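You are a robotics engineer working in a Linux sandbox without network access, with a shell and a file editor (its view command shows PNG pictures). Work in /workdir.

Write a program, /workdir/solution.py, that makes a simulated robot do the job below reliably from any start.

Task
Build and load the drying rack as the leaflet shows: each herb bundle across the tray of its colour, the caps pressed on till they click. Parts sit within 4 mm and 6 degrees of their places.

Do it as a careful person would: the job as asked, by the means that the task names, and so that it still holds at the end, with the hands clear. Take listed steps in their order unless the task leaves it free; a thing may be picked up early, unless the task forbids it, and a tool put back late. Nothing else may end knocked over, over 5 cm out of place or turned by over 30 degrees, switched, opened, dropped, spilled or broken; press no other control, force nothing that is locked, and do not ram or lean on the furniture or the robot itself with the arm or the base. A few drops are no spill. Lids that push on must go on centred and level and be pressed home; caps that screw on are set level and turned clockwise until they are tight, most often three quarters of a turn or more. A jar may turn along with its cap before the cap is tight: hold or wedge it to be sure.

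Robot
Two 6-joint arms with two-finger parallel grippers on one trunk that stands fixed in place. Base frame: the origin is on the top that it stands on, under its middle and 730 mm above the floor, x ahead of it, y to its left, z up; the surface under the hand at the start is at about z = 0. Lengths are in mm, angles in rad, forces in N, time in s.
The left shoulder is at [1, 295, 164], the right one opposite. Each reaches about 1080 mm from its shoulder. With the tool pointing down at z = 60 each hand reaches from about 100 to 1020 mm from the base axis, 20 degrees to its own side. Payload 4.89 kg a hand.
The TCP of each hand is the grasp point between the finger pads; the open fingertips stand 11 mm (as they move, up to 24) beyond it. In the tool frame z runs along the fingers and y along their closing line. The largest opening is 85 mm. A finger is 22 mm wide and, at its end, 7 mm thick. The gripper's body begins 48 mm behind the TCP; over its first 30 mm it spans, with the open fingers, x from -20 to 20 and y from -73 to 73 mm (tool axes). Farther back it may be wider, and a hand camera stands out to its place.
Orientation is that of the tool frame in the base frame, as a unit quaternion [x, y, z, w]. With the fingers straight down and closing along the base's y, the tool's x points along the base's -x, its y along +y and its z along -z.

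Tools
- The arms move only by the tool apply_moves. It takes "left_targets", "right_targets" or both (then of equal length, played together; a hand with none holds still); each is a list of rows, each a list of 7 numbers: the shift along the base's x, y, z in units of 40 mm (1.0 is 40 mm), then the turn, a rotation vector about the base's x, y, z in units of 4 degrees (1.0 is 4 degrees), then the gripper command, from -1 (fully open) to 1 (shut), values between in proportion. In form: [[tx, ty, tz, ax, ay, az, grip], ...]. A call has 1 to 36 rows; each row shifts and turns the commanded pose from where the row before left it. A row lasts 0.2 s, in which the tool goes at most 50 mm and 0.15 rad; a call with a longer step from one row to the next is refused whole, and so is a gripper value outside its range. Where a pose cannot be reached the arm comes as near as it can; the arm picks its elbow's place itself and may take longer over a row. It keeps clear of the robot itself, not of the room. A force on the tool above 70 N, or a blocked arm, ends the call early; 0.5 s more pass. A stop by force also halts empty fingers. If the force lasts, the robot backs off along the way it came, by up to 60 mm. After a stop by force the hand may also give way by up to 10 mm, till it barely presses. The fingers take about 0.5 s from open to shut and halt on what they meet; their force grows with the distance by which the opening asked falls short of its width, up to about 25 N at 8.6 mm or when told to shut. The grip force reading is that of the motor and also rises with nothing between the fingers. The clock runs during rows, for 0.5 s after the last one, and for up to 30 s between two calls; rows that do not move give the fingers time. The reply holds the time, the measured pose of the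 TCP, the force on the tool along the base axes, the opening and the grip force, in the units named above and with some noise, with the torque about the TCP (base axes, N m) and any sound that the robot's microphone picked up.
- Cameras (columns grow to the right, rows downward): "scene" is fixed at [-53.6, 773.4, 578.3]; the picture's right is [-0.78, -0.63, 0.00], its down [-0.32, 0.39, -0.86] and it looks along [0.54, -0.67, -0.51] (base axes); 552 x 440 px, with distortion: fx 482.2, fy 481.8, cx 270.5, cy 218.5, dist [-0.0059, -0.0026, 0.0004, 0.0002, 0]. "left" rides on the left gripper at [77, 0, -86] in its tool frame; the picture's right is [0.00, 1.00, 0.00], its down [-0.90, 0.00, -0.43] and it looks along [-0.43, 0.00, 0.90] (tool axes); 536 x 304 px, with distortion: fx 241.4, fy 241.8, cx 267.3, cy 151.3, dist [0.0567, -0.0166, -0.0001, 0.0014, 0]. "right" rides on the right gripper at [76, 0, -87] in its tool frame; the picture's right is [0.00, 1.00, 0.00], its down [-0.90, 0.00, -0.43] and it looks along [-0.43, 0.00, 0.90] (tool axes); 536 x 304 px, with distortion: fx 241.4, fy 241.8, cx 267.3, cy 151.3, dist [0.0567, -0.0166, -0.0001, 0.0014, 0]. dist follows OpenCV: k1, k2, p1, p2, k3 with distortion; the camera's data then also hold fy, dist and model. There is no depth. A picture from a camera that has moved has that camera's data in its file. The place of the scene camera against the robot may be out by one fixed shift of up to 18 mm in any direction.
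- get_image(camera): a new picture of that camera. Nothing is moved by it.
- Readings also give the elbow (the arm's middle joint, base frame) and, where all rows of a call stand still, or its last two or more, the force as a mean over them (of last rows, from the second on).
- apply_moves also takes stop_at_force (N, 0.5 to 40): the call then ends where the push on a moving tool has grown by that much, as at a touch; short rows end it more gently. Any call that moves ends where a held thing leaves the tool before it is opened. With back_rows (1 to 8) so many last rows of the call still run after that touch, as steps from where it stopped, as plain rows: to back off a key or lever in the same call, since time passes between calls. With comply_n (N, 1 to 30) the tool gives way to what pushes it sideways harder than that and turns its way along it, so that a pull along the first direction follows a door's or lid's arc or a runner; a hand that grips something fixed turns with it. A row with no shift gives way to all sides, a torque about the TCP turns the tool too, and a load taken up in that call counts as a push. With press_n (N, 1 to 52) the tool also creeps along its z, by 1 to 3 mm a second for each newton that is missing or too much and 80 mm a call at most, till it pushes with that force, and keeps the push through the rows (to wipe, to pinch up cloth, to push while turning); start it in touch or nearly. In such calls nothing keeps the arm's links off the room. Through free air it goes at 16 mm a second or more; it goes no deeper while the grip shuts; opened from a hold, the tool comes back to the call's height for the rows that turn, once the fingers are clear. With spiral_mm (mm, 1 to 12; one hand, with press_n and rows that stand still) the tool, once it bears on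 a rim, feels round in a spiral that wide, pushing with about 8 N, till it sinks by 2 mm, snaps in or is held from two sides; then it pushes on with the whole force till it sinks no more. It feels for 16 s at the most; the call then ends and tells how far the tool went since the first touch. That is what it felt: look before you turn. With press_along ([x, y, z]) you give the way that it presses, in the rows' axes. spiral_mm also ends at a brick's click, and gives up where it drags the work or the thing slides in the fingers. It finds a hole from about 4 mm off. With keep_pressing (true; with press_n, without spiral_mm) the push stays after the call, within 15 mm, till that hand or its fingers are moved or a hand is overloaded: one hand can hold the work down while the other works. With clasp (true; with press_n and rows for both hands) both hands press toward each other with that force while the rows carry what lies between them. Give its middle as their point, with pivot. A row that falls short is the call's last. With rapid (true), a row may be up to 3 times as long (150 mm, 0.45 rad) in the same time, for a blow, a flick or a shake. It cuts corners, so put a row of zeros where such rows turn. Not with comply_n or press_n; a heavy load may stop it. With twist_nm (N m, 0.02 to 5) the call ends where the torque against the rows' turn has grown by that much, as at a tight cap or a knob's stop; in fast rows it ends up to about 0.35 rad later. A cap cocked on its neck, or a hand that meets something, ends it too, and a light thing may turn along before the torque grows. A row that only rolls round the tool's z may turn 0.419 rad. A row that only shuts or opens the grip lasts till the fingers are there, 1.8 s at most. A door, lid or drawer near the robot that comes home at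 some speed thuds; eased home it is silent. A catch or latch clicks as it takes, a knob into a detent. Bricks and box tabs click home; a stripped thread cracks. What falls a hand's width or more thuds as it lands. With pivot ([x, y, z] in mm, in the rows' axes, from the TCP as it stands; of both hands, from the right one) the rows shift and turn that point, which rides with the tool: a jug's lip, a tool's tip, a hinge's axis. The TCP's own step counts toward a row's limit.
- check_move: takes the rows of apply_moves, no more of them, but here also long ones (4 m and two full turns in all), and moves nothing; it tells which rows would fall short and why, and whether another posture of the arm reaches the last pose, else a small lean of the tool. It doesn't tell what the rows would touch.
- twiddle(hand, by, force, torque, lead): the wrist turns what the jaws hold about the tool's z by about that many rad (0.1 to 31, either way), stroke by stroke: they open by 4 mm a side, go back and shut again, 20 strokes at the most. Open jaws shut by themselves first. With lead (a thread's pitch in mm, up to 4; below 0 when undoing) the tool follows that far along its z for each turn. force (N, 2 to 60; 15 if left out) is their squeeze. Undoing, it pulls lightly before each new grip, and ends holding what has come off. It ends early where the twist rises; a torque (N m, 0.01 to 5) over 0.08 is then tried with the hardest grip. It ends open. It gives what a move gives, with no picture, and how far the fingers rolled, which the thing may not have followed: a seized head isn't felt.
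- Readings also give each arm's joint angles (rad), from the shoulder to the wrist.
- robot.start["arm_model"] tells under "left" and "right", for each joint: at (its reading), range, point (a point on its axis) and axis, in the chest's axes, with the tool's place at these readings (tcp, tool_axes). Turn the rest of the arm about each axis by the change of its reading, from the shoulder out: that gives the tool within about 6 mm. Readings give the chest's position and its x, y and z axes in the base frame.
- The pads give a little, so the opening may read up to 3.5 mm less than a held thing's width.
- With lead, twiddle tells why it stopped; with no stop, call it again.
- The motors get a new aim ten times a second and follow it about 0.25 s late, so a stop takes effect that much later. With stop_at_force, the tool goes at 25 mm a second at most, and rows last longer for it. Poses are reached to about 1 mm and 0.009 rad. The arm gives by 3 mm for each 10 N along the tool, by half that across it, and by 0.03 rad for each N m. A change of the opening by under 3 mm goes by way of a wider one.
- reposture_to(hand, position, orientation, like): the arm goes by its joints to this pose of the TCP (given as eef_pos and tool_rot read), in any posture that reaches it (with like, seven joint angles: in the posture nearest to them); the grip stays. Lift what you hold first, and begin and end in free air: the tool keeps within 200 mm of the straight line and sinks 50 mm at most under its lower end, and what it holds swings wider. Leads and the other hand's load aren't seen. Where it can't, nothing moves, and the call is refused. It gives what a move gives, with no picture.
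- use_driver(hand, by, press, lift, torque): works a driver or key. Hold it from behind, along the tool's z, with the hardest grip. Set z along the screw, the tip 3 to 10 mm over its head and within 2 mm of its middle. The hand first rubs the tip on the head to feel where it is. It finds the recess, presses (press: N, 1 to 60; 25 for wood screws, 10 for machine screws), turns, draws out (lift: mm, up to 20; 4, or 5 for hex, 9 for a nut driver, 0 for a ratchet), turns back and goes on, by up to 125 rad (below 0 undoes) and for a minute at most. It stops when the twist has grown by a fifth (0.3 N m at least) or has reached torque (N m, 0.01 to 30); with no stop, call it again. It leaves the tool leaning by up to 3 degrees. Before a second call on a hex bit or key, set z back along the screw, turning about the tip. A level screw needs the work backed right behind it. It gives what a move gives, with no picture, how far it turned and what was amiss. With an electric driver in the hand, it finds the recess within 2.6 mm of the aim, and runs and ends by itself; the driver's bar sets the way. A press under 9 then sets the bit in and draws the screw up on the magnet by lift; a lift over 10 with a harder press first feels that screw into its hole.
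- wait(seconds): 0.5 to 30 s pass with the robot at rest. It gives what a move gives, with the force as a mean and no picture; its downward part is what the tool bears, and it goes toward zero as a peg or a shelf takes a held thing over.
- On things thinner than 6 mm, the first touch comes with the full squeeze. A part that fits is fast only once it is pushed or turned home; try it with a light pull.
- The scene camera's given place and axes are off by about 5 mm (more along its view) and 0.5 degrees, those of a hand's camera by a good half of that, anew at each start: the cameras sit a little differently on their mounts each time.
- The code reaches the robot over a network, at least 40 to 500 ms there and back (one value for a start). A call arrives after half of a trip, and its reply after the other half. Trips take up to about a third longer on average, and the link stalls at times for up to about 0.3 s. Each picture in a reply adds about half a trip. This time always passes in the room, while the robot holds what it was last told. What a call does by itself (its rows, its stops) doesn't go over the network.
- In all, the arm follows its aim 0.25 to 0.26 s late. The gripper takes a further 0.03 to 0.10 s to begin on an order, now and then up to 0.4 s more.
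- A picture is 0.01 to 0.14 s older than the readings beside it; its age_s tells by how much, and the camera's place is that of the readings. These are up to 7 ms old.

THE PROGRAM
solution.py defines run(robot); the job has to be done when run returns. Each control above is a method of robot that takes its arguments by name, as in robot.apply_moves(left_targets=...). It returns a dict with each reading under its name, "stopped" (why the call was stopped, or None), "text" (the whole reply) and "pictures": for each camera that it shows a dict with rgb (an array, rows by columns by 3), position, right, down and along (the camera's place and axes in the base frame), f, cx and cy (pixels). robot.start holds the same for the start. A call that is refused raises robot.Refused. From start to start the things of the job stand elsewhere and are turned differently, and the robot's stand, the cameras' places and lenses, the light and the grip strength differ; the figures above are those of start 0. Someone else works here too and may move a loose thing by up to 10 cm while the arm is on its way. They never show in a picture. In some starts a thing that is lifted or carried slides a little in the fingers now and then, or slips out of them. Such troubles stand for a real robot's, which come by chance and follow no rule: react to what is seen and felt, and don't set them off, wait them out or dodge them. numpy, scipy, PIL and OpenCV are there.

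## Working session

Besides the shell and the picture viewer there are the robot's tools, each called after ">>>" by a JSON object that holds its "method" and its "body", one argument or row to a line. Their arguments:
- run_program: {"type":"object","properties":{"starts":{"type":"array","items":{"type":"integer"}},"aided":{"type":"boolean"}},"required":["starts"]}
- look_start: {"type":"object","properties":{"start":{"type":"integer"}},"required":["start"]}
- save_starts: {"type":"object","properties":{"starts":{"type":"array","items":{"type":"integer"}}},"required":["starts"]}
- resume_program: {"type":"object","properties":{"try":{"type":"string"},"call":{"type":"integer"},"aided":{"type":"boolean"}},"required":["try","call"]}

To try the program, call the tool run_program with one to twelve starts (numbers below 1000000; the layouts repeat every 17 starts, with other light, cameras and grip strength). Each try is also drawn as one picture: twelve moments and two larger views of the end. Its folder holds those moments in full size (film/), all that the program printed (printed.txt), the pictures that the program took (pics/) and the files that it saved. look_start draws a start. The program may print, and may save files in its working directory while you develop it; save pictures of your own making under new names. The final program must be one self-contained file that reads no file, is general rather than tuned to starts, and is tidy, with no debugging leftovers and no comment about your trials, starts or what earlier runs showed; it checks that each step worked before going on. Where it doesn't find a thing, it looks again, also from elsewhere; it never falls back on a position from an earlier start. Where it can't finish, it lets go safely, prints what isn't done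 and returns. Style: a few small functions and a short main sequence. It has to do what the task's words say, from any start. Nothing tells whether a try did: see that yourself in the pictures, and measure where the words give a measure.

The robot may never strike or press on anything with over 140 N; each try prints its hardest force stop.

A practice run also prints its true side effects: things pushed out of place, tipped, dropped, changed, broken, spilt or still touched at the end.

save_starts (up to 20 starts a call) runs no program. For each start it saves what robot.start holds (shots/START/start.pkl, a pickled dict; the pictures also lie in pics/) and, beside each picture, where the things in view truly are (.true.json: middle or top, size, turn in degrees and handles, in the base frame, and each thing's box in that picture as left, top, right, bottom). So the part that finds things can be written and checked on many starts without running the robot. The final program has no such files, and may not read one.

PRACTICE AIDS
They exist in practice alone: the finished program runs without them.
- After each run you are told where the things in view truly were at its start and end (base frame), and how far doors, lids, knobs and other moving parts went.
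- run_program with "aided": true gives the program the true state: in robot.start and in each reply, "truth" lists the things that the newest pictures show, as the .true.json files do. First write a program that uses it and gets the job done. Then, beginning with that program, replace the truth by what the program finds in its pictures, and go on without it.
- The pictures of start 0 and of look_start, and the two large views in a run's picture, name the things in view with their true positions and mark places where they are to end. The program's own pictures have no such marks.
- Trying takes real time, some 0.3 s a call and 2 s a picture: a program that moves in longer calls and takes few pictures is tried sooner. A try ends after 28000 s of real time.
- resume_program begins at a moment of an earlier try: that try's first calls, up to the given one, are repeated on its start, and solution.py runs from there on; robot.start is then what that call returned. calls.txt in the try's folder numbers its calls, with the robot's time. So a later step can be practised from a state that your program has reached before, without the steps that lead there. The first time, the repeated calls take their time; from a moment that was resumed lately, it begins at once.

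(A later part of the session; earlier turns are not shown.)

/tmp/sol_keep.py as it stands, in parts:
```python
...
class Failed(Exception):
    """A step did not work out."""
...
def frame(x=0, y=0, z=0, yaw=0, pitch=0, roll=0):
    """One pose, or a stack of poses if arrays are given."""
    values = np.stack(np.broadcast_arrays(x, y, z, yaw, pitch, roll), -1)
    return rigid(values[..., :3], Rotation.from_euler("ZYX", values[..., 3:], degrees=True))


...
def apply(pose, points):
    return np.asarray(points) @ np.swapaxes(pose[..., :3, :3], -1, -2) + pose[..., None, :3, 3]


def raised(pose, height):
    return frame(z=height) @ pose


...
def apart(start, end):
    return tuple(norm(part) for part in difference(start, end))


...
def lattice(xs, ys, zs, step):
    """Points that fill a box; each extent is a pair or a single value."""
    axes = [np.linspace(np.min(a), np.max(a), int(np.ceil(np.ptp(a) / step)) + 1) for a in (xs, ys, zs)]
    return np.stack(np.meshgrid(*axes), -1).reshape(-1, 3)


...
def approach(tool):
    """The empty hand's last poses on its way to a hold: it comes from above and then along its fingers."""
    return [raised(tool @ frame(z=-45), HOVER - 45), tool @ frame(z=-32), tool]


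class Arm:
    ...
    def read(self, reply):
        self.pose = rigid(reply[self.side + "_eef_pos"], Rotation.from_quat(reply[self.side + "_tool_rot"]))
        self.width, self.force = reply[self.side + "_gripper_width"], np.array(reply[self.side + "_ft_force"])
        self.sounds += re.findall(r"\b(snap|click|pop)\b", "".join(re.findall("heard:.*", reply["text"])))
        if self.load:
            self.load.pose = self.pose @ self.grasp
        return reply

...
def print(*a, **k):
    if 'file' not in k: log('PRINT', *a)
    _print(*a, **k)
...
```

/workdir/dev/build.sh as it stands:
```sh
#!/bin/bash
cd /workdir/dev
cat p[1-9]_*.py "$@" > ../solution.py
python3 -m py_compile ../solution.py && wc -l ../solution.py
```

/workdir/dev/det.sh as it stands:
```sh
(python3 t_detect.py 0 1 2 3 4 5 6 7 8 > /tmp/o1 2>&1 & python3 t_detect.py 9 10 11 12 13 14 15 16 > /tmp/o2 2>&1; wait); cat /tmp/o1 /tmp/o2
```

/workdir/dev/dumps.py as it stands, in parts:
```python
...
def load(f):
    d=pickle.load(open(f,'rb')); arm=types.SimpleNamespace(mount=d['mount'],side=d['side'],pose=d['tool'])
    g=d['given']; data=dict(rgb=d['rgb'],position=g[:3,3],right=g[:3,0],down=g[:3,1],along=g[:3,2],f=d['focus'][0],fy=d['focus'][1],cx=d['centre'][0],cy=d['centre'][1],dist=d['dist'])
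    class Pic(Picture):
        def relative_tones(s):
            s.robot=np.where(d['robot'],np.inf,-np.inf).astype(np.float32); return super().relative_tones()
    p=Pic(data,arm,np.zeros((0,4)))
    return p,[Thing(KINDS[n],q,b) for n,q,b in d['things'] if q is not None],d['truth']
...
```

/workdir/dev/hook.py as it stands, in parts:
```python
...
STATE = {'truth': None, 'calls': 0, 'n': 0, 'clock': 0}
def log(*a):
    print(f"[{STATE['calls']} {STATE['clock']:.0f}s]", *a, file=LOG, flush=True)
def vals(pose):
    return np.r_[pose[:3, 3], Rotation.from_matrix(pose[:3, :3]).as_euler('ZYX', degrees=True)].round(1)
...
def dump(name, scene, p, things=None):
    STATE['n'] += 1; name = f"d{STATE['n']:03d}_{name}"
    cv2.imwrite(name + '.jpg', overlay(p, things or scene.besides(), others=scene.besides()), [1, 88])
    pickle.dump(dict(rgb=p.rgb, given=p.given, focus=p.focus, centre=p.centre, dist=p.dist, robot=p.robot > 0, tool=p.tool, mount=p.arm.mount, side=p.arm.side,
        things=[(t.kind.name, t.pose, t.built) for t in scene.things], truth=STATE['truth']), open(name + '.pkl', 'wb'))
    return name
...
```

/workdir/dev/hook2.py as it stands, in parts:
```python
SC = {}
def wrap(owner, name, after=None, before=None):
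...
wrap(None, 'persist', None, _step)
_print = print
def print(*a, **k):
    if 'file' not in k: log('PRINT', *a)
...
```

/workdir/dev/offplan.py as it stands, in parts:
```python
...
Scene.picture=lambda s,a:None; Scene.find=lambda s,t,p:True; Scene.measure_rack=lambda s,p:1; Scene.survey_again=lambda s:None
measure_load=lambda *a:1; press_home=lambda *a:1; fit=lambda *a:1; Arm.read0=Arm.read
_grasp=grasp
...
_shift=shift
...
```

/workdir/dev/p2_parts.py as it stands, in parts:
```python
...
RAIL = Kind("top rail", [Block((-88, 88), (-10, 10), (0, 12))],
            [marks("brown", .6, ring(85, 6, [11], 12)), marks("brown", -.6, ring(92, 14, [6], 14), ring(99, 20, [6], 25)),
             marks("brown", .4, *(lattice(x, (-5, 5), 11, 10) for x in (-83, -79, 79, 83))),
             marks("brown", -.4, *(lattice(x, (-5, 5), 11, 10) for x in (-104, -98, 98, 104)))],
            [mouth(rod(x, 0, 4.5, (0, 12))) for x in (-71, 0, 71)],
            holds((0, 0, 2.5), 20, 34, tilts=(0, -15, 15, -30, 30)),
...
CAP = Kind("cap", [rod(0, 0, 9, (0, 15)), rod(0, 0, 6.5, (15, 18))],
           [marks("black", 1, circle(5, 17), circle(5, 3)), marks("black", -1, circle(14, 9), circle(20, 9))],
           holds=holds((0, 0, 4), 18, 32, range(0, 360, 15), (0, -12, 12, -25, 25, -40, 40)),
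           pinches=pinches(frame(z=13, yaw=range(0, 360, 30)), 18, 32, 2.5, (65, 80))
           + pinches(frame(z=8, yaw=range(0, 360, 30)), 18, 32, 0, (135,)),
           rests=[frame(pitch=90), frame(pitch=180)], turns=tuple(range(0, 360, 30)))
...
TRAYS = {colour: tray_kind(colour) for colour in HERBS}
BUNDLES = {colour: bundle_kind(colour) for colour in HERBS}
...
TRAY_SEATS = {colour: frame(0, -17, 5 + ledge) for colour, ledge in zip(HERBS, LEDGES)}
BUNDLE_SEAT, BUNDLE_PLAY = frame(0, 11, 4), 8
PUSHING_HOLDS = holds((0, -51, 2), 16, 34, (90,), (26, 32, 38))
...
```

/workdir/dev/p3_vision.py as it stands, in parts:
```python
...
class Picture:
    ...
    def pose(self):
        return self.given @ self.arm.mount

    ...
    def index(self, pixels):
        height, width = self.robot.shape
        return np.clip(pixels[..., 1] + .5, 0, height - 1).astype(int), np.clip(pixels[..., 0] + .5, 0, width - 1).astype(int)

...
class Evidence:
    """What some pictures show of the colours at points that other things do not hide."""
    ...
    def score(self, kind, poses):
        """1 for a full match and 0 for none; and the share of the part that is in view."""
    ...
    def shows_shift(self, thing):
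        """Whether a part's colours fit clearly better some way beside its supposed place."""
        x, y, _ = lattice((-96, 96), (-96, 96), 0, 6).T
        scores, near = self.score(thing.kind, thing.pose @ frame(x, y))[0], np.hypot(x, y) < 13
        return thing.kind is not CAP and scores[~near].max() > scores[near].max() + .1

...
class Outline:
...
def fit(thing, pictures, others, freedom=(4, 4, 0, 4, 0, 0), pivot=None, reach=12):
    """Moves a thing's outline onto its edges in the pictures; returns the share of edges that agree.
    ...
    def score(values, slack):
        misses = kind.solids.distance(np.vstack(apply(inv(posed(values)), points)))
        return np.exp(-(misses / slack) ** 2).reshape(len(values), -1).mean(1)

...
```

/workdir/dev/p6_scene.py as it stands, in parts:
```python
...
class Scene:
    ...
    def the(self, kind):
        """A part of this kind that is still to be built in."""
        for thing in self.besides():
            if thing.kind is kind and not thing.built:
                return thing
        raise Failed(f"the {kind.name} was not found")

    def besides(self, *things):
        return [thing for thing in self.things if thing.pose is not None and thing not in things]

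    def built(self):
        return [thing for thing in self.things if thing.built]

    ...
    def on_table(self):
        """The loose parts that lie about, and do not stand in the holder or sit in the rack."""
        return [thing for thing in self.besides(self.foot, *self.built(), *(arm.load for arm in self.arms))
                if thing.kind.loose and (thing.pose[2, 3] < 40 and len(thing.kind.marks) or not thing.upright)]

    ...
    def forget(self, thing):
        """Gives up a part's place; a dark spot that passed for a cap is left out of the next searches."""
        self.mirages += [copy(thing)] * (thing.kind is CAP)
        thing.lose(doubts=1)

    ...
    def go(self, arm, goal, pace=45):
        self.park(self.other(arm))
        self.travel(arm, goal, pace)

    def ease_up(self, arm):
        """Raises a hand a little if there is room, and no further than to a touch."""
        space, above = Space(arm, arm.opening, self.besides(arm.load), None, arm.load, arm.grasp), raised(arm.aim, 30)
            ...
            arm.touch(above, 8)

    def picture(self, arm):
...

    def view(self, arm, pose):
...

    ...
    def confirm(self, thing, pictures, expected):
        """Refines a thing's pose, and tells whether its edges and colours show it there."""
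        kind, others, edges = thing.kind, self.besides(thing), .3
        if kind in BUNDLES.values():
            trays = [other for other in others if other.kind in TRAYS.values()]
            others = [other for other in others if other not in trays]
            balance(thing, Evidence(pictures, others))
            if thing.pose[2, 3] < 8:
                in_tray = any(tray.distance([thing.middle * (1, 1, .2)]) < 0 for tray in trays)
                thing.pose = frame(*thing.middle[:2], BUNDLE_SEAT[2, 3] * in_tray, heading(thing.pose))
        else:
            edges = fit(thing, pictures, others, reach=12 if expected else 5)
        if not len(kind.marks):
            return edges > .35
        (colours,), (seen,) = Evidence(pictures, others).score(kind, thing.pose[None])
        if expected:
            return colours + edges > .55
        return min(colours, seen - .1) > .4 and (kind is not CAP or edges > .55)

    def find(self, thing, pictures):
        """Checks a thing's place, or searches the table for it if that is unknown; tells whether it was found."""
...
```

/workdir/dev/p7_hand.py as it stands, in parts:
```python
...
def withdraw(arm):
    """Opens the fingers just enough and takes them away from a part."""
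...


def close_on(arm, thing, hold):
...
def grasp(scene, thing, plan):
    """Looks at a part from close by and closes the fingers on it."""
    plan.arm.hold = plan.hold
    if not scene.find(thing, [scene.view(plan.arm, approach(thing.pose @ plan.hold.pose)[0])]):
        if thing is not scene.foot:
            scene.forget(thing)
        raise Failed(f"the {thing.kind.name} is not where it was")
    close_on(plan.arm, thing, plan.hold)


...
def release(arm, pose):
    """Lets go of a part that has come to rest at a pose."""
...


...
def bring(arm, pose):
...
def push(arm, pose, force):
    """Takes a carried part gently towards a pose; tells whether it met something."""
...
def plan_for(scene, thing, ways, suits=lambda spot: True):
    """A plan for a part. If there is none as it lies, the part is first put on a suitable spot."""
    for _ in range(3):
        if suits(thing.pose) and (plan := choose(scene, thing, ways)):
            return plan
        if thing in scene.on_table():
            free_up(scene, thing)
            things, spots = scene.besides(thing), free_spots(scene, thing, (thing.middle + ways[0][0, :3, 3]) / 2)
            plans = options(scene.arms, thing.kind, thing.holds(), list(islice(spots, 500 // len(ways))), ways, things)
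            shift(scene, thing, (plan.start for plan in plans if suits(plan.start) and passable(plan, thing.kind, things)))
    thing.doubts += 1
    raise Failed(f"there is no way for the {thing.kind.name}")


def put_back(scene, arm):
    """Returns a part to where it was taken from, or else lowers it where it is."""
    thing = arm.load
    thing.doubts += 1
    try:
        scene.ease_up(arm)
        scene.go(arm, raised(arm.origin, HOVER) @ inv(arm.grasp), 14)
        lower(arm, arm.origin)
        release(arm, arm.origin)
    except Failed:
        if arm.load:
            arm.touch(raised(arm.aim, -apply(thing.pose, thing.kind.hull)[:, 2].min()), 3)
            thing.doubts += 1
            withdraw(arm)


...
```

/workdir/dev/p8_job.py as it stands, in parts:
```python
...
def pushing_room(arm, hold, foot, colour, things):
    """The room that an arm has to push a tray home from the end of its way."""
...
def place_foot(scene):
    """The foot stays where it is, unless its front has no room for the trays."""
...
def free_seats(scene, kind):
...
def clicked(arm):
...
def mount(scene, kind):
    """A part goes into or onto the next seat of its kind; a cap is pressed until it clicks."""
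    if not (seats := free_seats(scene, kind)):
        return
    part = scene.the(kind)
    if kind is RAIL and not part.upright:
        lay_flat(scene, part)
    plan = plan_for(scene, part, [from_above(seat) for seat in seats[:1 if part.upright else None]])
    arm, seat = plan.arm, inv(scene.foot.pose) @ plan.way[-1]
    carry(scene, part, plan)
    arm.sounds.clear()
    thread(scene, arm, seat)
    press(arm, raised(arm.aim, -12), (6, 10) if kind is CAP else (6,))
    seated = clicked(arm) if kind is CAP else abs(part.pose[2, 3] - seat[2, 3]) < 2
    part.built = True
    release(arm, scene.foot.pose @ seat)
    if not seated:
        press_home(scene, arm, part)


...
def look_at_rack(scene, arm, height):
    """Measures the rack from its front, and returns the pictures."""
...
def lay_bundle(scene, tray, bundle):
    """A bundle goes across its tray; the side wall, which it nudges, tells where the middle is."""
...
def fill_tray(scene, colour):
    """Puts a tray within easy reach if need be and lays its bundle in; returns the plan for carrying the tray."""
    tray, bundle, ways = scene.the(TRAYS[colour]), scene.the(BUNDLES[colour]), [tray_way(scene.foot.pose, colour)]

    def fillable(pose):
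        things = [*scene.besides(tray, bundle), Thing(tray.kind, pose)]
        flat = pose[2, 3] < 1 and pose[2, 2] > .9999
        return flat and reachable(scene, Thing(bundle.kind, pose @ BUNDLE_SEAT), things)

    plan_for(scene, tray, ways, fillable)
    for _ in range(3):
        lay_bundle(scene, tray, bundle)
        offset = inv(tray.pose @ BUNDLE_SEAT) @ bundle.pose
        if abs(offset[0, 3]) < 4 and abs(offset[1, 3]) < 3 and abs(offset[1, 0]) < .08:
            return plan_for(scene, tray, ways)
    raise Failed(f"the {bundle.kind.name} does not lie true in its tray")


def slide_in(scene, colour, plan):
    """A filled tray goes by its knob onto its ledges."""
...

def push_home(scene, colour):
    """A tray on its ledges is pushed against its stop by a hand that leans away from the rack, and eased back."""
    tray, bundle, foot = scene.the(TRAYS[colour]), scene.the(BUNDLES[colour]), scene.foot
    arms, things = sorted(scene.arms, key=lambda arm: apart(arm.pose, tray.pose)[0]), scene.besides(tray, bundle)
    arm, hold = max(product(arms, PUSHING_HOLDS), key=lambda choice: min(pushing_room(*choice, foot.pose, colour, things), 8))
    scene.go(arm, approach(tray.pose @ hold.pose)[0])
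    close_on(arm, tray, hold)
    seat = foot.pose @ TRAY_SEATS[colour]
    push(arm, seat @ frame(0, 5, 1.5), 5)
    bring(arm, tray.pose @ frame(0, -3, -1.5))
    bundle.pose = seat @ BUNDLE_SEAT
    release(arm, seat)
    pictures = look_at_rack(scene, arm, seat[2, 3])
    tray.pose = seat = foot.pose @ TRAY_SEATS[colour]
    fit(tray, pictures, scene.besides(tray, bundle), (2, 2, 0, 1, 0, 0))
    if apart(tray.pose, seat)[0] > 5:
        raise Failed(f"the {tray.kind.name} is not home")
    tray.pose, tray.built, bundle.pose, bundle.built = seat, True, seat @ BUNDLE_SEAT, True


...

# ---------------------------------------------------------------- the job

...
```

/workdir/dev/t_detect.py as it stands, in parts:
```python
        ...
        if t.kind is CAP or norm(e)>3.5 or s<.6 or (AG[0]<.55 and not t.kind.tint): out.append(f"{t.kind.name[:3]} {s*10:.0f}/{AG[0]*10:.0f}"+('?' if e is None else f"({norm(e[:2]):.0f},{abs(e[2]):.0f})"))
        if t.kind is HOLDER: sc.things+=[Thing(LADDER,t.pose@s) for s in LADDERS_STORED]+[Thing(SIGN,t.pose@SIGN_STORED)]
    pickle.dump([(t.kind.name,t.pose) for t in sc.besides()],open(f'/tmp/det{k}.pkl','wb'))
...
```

View /workdir/runs/022_start38/d005_find.jpg

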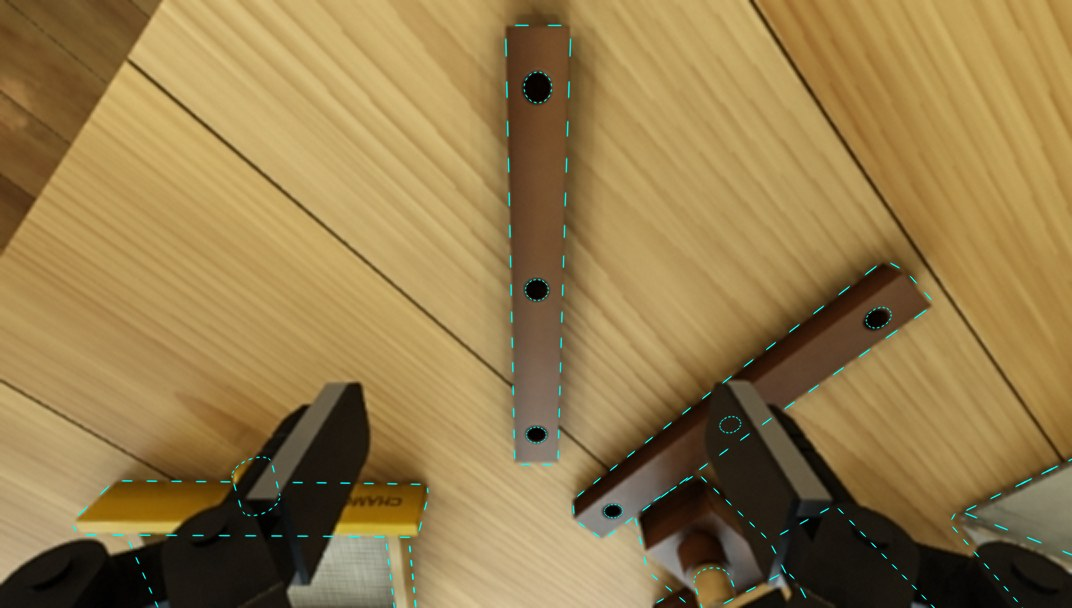

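```bash
cd /workdir/dev; python3 - <<'E'
def sub(f,a,b):
    s=open(f).read(); assert s.count(a)==1,(f,a,s.count(a)); open(f,'w').write(s.replace(a,b))
sub('p3_vision.py','scores[near].max() + .1','scores[near].max() + .15')
sub('p6_scene.py','''        (colours,), (seen,) = Evidence(pictures, others).score(kind, thing.pose[None])
        if expected:
            return colours + edges > .55
''','''        evidence = Evidence(pictures, others)
        (colours,), (seen,) = evidence.score(kind, thing.pose[None])
        if expected:
            return colours + edges > .55 and not evidence.shows_shift(thing)
''')
sub('p7_hand.py','''    """Looks at a part from close by and closes the fingers on it."""
    plan.arm.hold = plan.hold
    if not scene.find(thing, [scene.view(plan.arm, approach(thing.pose @ plan.hold.pose)[0])]):
        if thing is not scene.foot:
            scene.forget(thing)
        raise Failed(f"the {thing.kind.name} is not where it was")
    close_on(plan.arm, thing, plan.hold)
''','''    """Looks at a part from close by, closes the fingers on it, and looks whether they have it at the right spot."""
    arm = plan.arm
    arm.hold = plan.hold
    if scene.find(thing, [scene.view(arm, approach(thing.pose @ plan.hold.pose)[0])]):
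        close_on(arm, thing, plan.hold)
        if not Evidence([scene.picture(arm)], scene.besides(thing)).shows_shift(thing):
            return
        withdraw(arm)
    if thing is not scene.foot:
        scene.forget(thing)
    raise Failed(f"the {thing.kind.name} is not where it was")
''')
sub('p7_hand.py','''        scene.ease_up(arm)
        scene.go(arm, raised(arm.origin''','''        for _ in range(2):
            scene.ease_up(arm)
        scene.go(arm, raised(arm.origin''')
sub('p8_job.py','''    seated = clicked(arm) if kind is CAP else abs(part.pose[2, 3] - seat[2, 3]) < 2
    part.built = True
    release(arm, scene.foot.pose @ seat)
    if not seated:
''','''    part.built, excess = True, part.pose[2, 3] - seat[2, 3]
    release(arm, scene.foot.pose @ seat)
    if not (clicked(arm) if kind is CAP else abs(excess) < 2):
''')
sub('p8_job.py','''    for _ in range(3):
        lay_bundle(scene, tray, bundle)
        offset = inv(tray.pose @ BUNDLE_SEAT) @ bundle.pose
        if abs(offset[0, 3]) < 4 and abs(offset[1, 3]) < 3 and''','''    for slack in 1.7, 2.2, 3:
        lay_bundle(scene, tray, bundle)
        offset = inv(tray.pose @ BUNDLE_SEAT) @ bundle.pose
        if abs(offset[0, 3]) < 4 and abs(offset[1, 3]) < slack and''')
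s=open('p8_job.py').read()
old=s[s.index('def push_home'):s.index('# ---------------------------------------------------------------- the job')]
new='''def push_home(scene, tray, bundle, colour):
    """A tray on its ledges is pushed against its stop by a hand that leans away from the rack, and eased back."""
    foot, things = scene.foot.pose, scene.besides(tray, bundle)
    arms, seat = sorted(scene.arms, key=lambda arm: apart(arm.pose, tray.pose)[0]), foot @ TRAY_SEATS[colour]
    arm, hold = max(product(arms, PUSHING_HOLDS), key=lambda choice: min(pushing_room(*choice, foot, colour, things), 8))
    scene.go(arm, approach(tray.pose @ hold.pose)[0])
    close_on(arm, tray, hold)
    push(arm, seat @ frame(0, 5, 1.5), 5)
    bring(arm, seat @ frame(0, (inv(seat) @ tray.pose)[1, 3] - 3.3))
    bundle.pose = seat @ BUNDLE_SEAT
    release(arm, seat)
    return look_at_rack(scene, arm, seat[2, 3])


def load_tray(scene, colour):
    tray, bundle = scene.the(TRAYS[colour]), scene.things_of(BUNDLES[colour])
    if tray in scene.on_table():
        slide_in(scene, colour, fill_tray(scene, colour))
    for slack in 2, 2.5, 4:
        pictures = push_home(scene, tray, bundle, colour)
        tray.pose = seat = scene.foot.pose @ TRAY_SEATS[colour]
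        fit(tray, pictures, scene.besides(tray, bundle), (2, 2, 0, 1, 0, 0))
        if apart(tray.pose, seat)[0] < slack:
            tray.pose, tray.built, bundle.pose, bundle.built = seat, True, seat @ BUNDLE_SEAT, True
            return
    raise Failed(f"the {tray.kind.name} is not home")


'''.replace("scene.things_of(BUNDLES[colour])","scene.the(BUNDLES[colour])")
open('p8_job.py','w').write(s.replace(old,new))
E
grep -n "push_home\|shows_shift" p*.py hook*.py offplan.py
```

```text
p3_vision.py:149:    def shows_shift(self, thing):
p6_scene.py:117:            return colours + edges > .55 and not evidence.shows_shift(thing)
p7_hand.py:117:        if not Evidence([scene.picture(arm)], scene.besides(thing)).shows_shift(thing):
p8_job.py:236:def push_home(scene, tray, bundle, colour):
p8_job.py:255:        pictures = push_home(scene, tray, bundle, colour)
```

```bash
cd /workdir/dev; python3 - <<'E'
s=open('hook.py').read()
s=s.replace("_print = print\n",'''def _shift(r, pre, ev, thing):
    if thing.kind is CAP or not len(thing.kind.marks): return
    x, y, _ = lattice((-96, 96), (-96, 96), 0, 6).T
    sc, near = ev.score(thing.kind, thing.pose @ frame(x, y))[0], np.hypot(x, y) < 13
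    held = any(a.load is thing for a in SC['s'].arms)
    if held or sc[~near].max() - sc[near].max() > 0:
        log('  shift', 'held' if held else 'free', thing.kind.name, r, f'{sc[~near].max() - sc[near].max():.2f} {sc[near].max():.2f}', dump('shift', SC['s'], ev.views[0][0]) if sc[~near].max() - sc[near].max() > 0 or thing.kind is RAIL else '')
wrap(Evidence, 'shows_shift', _shift)
def _home(r, pre, thing, pictures, others, freedom=None, *a, **k):
    if freedom == (2, 2, 0, 1, 0, 0):
        T = {u['name']: u for u in STATE['truth'] or []}; f, t = T.get('rack foot'), T.get(thing.kind.name.replace(' tray', ' drying tray'))
        tr = (apply(inv(frame(*f['centre'], f['yaw'])), [t['centre']])[0, :2] + (0, 17)) if f and t else ''
        log('  home', thing.kind.name, 'est', vals(inv(pre) @ thing.pose)[[0, 1, 3]], 'true', tr)
wrap(None, 'fit', _home, lambda thing, *a, **k: thing.pose)
_print = print
''')
open('hook.py','w').write(s)
s=open('offplan.py').read()
s=s.replace("measure_load=lambda","Evidence.__init__=lambda *a:None; Evidence.shows_shift=lambda *a:False; measure_load=lambda")
open('offplan.py','w').write(s)
E
./build.sh hook.py hook2.py; export OMP_NUM_THREADS=1 OPENBLAS_NUM_THREADS=1; timeout 300 python3 offplan.py 3 6; sed -i 's/LADDERS_STORED\]+\[Thing(SIGN,t.pose@SIGN_STORED)\]/XX/; s/sc.things+=\[Thing(LADDER,t.pose@s) for s in XX/sc.things+=[Thing(kk,t.pose@pl) for kk,pl in STORED]/' t_detect.py; mkdir -p /tmp/detbak; cp /tmp/det*.pkl /tmp/detbak; timeout 270 bash det.sh
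```

```text
1825 ../solution.py
3 39s/764s ladL20 ladL76 topL8 topL8 capR9 capR9 capR9 capR9 greR10* minR4 greR7 pR0 yelL12* chaR4 yelR7 pR0 redR11* rosR4 redR7 pR0 purL11* lavR4 purR7 pR0 sigL31 OK
6 42s/834s fooR31[-24. -13.]>5 ladR21 ladL31 topL8 topL8 capR9 capR9 capR9 capR10 greR10* minR4 greR7 pR0 yelR12* chaR4 yelR7 pR0 redR11* rosR4 redR7 pR0 lavR4 purR3* purR7 pR0 sigL31 OK
0 17s hol 8/4(0,0) cap 7/7? cap 6/8(1,0) cap 6/7(1,0) cap 5/7? cap NO/5
1 17s foo 8/5(2,0) hol 8/5(0,0) cap 6/7? cap 6/7(1,0) cap 6/7(2,0) cap 6/7? cap NO/3
2 14s hol 7/4(1,0) cap 7/8(1,0) cap 6/8(1,0) cap 6/8? cap 5/8(1,0) cap NO/5
3 12s min 9/2(4,1) ros 6/2(4,0) lav 7/2(4,1) hol 9/5(1,0) cap 7/6(2,0) cap 7/7(2,0) cap 7/7(1,0) cap 6/7(2,0) cap 7/6(247,0)
4 16s cap 8/8(1,0) cap 8/8(1,0) cap 8/8(1,0) cap 6/9(1,0) cap NO/6
5 14s hol 8/5(0,0) cap 8/8? cap 8/8(2,0) cap 7/8(1,0) cap 6/9(2,0) cap NO/6
6 14s ros 6/3(4,0) hol 8/5(1,0) cap 7/8? cap 6/8? cap 7/8(1,0) cap 5/8(0,0) cap NO/4
7 14s hol 7/5(1,0) cap 8/9(1,0) cap 7/9(2,0) cap 7/9(1,0) cap 7/9(1,0) cap NO/4
8 12s foo 6/5(1,0) top 10/5(0,0) hol 9/4(2,0) cap 8/6? cap 7/6? cap 7/6(2,0) cap 7/7(1,0) cap NO/2
9 18s lav 7/3(3,1) hol 7/5(1,0) cap 7/9(1,0) cap 7/9(0,0) cap 7/9(2,0) cap 6/9? cap NO/6
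10 16s hol 8/5(2,0) cap 6/8? cap 6/8? cap 5/8(1,0) cap 5/8(2,0) cap NO/6
11 14s ros 8/2(5,0) cap 7/7? cap 7/8(1,0) cap 6/8(1,0) cap 4/9? cap NO/3
12 13s min 10/2(4,2) hol 8/5(1,0) cap 7/9? cap 7/9(1,0) cap 7/8(1,0) cap 6/9(1,0) cap NO/5
13 14s min 10/2(4,1) cap 7/9(0,0) cap 7/9(1,0) cap 6/9? cap 6/9? cap NO/5
14 13s top 9/5(1,0) hol 8/4(2,1) cap 9/8(1,0) cap 8/8(0,0) cap 8/8(1,0) cap 7/6(1,0) cap NO/6
15 13s hol 7/5(1,0) cap 8/8? cap 7/7(2,0) cap 7/8? cap 7/8(0,0) cap NO/5
16 14s hol 8/5(1,0) cap 8/7? cap 8/7? cap 8/7(1,0) cap 6/7(1,0) cap NO/5
```

```bash
cd /workdir/runs; python3 - <<'E'
import glob,pickle
for f in sorted(glob.glob('022_start25/d*.pkl'))[12:40:2]:
    T=pickle.load(open(f,'rb'))['truth']
    print(f[-14:],[(u['centre'],u['tilt']) for u in T if 'cap' in u['name'] and u['centre'][2]>200])
E
grep -h "pressed cap" -B4 0[12]*/log.txt | cut -c1-160 | tail -50; for d in 022_*; do echo $d $(grep -c "touch 10 " $d/log.txt); done
```

```text
/d013_find.pkl [([463.0, 81.0, 234.0], 0)]
/d015_find.pkl [([463.0, 81.0, 234.0], 0), ([321.0, 78.0, 234.0], 0)]
/d017_find.pkl [([464.0, 80.0, 234.0], 0), ([321.0, 78.0, 234.0], 0)]
/d019_find.pkl [([464.0, 80.0, 234.0], 0), ([321.0, 78.0, 234.0], 0)]
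/d021_find.pkl [([464.0, 80.0, 234.0], 0), ([321.0, 78.0, 234.0], 0)]
/d023_find.pkl [([464.0, 80.0, 234.0], 0), ([321.0, 78.0, 234.0], 0)]
/d025_rack.pkl [([463.0, 84.0, 234.0], 0), ([322.0, 80.0, 234.0], 0)]
/d027_find.pkl [([463.0, 84.0, 234.0], 0), ([322.0, 80.0, 234.0], 0)]
/d029_find.pkl [([463.0, 84.0, 234.0], 0), ([322.0, 80.0, 234.0], 0)]
/d031_rack.pkl [([463.0, 84.0, 234.0], 0), ([322.0, 80.0, 234.0], 0)]
/d033_load.pkl [([463.0, 84.0, 234.0], 0), ([322.0, 80.0, 234.0], 0)]
/d035_find.pkl [([463.0, 85.0, 234.0], 0), ([321.0, 81.0, 234.0], 0)]
/d037_find.pkl [([463.0, 85.0, 234.0], 0), ([321.0, 81.0, 234.0], 0)]
/d039_find.pkl [([463.0, 85.0, 234.0], 0), ([321.0, 81.0, 234.0], 0)]
[230 404s]   touch 10 True [-70.4 -34.2 221.  -59.9  -0.   -0.2] [0.1 1.1 1.4] 17.6
[231 405s]    reply: heard: snap
[238 416s]   touch0 8 True [-0.1  0.2  9. ] [-0.1 -0.7  0.9] 0.0
[239 417s]   touch0 14 True [0.8 0.2 8.9] [-0.9 -1.3  0.4] 0.0
[241 420s]   pressed cap []
022_start17 1
022_start18 0
022_start19 0
022_start23 0
022_start25 3
022_start27 0
022_start28 0
022_start30 0
022_start31 0
022_start32 0
022_start33 2
022_start38 0
```

```bash
cd /workdir/dev; python3 - <<'E'
def sub(f,a,b):
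    s=open(f).read(); assert s.count(a)==1,(f,a,s.count(a)); open(f,'w').write(s.replace(a,b))
sub('p8_job.py','''    if not (seats := free_seats(scene, kind)):
        return
''','''    if scene.built() == [scene.foot]:
        place_foot(scene)
    if not (seats := free_seats(scene, kind)):
        return
''')
E
./build.sh hook.py hook2.py; export OMP_NUM_THREADS=1 OPENBLAS_NUM_THREADS=1; timeout 300 python3 offplan.py 0 16
```

```text
1827 ../solution.py
0 44s/777s capR9* fooR19[-28.  -1.]>-22 ladL21 ladL84 topL8 topL8 capR9 capR10 capR9 capR9 minR3 greR7 pR0 yelL10* chaR3 yelR7 pR0 redR11* rosR4 redR7 pR0 lavR3 purR7 pR0 sigL31 OK
16 38s/784s fooR27[-21.  -7.]>16 ladL21 ladL15 topL8 topL8 capR9 capR9 capR9 capR10 minR4 greR7 pR0 yelL10* chaR4 yelR7 pR0 redR12* rosR4 redR7 pR0 purR10* lavR4 purR7 pR0 sigL31 OK
```

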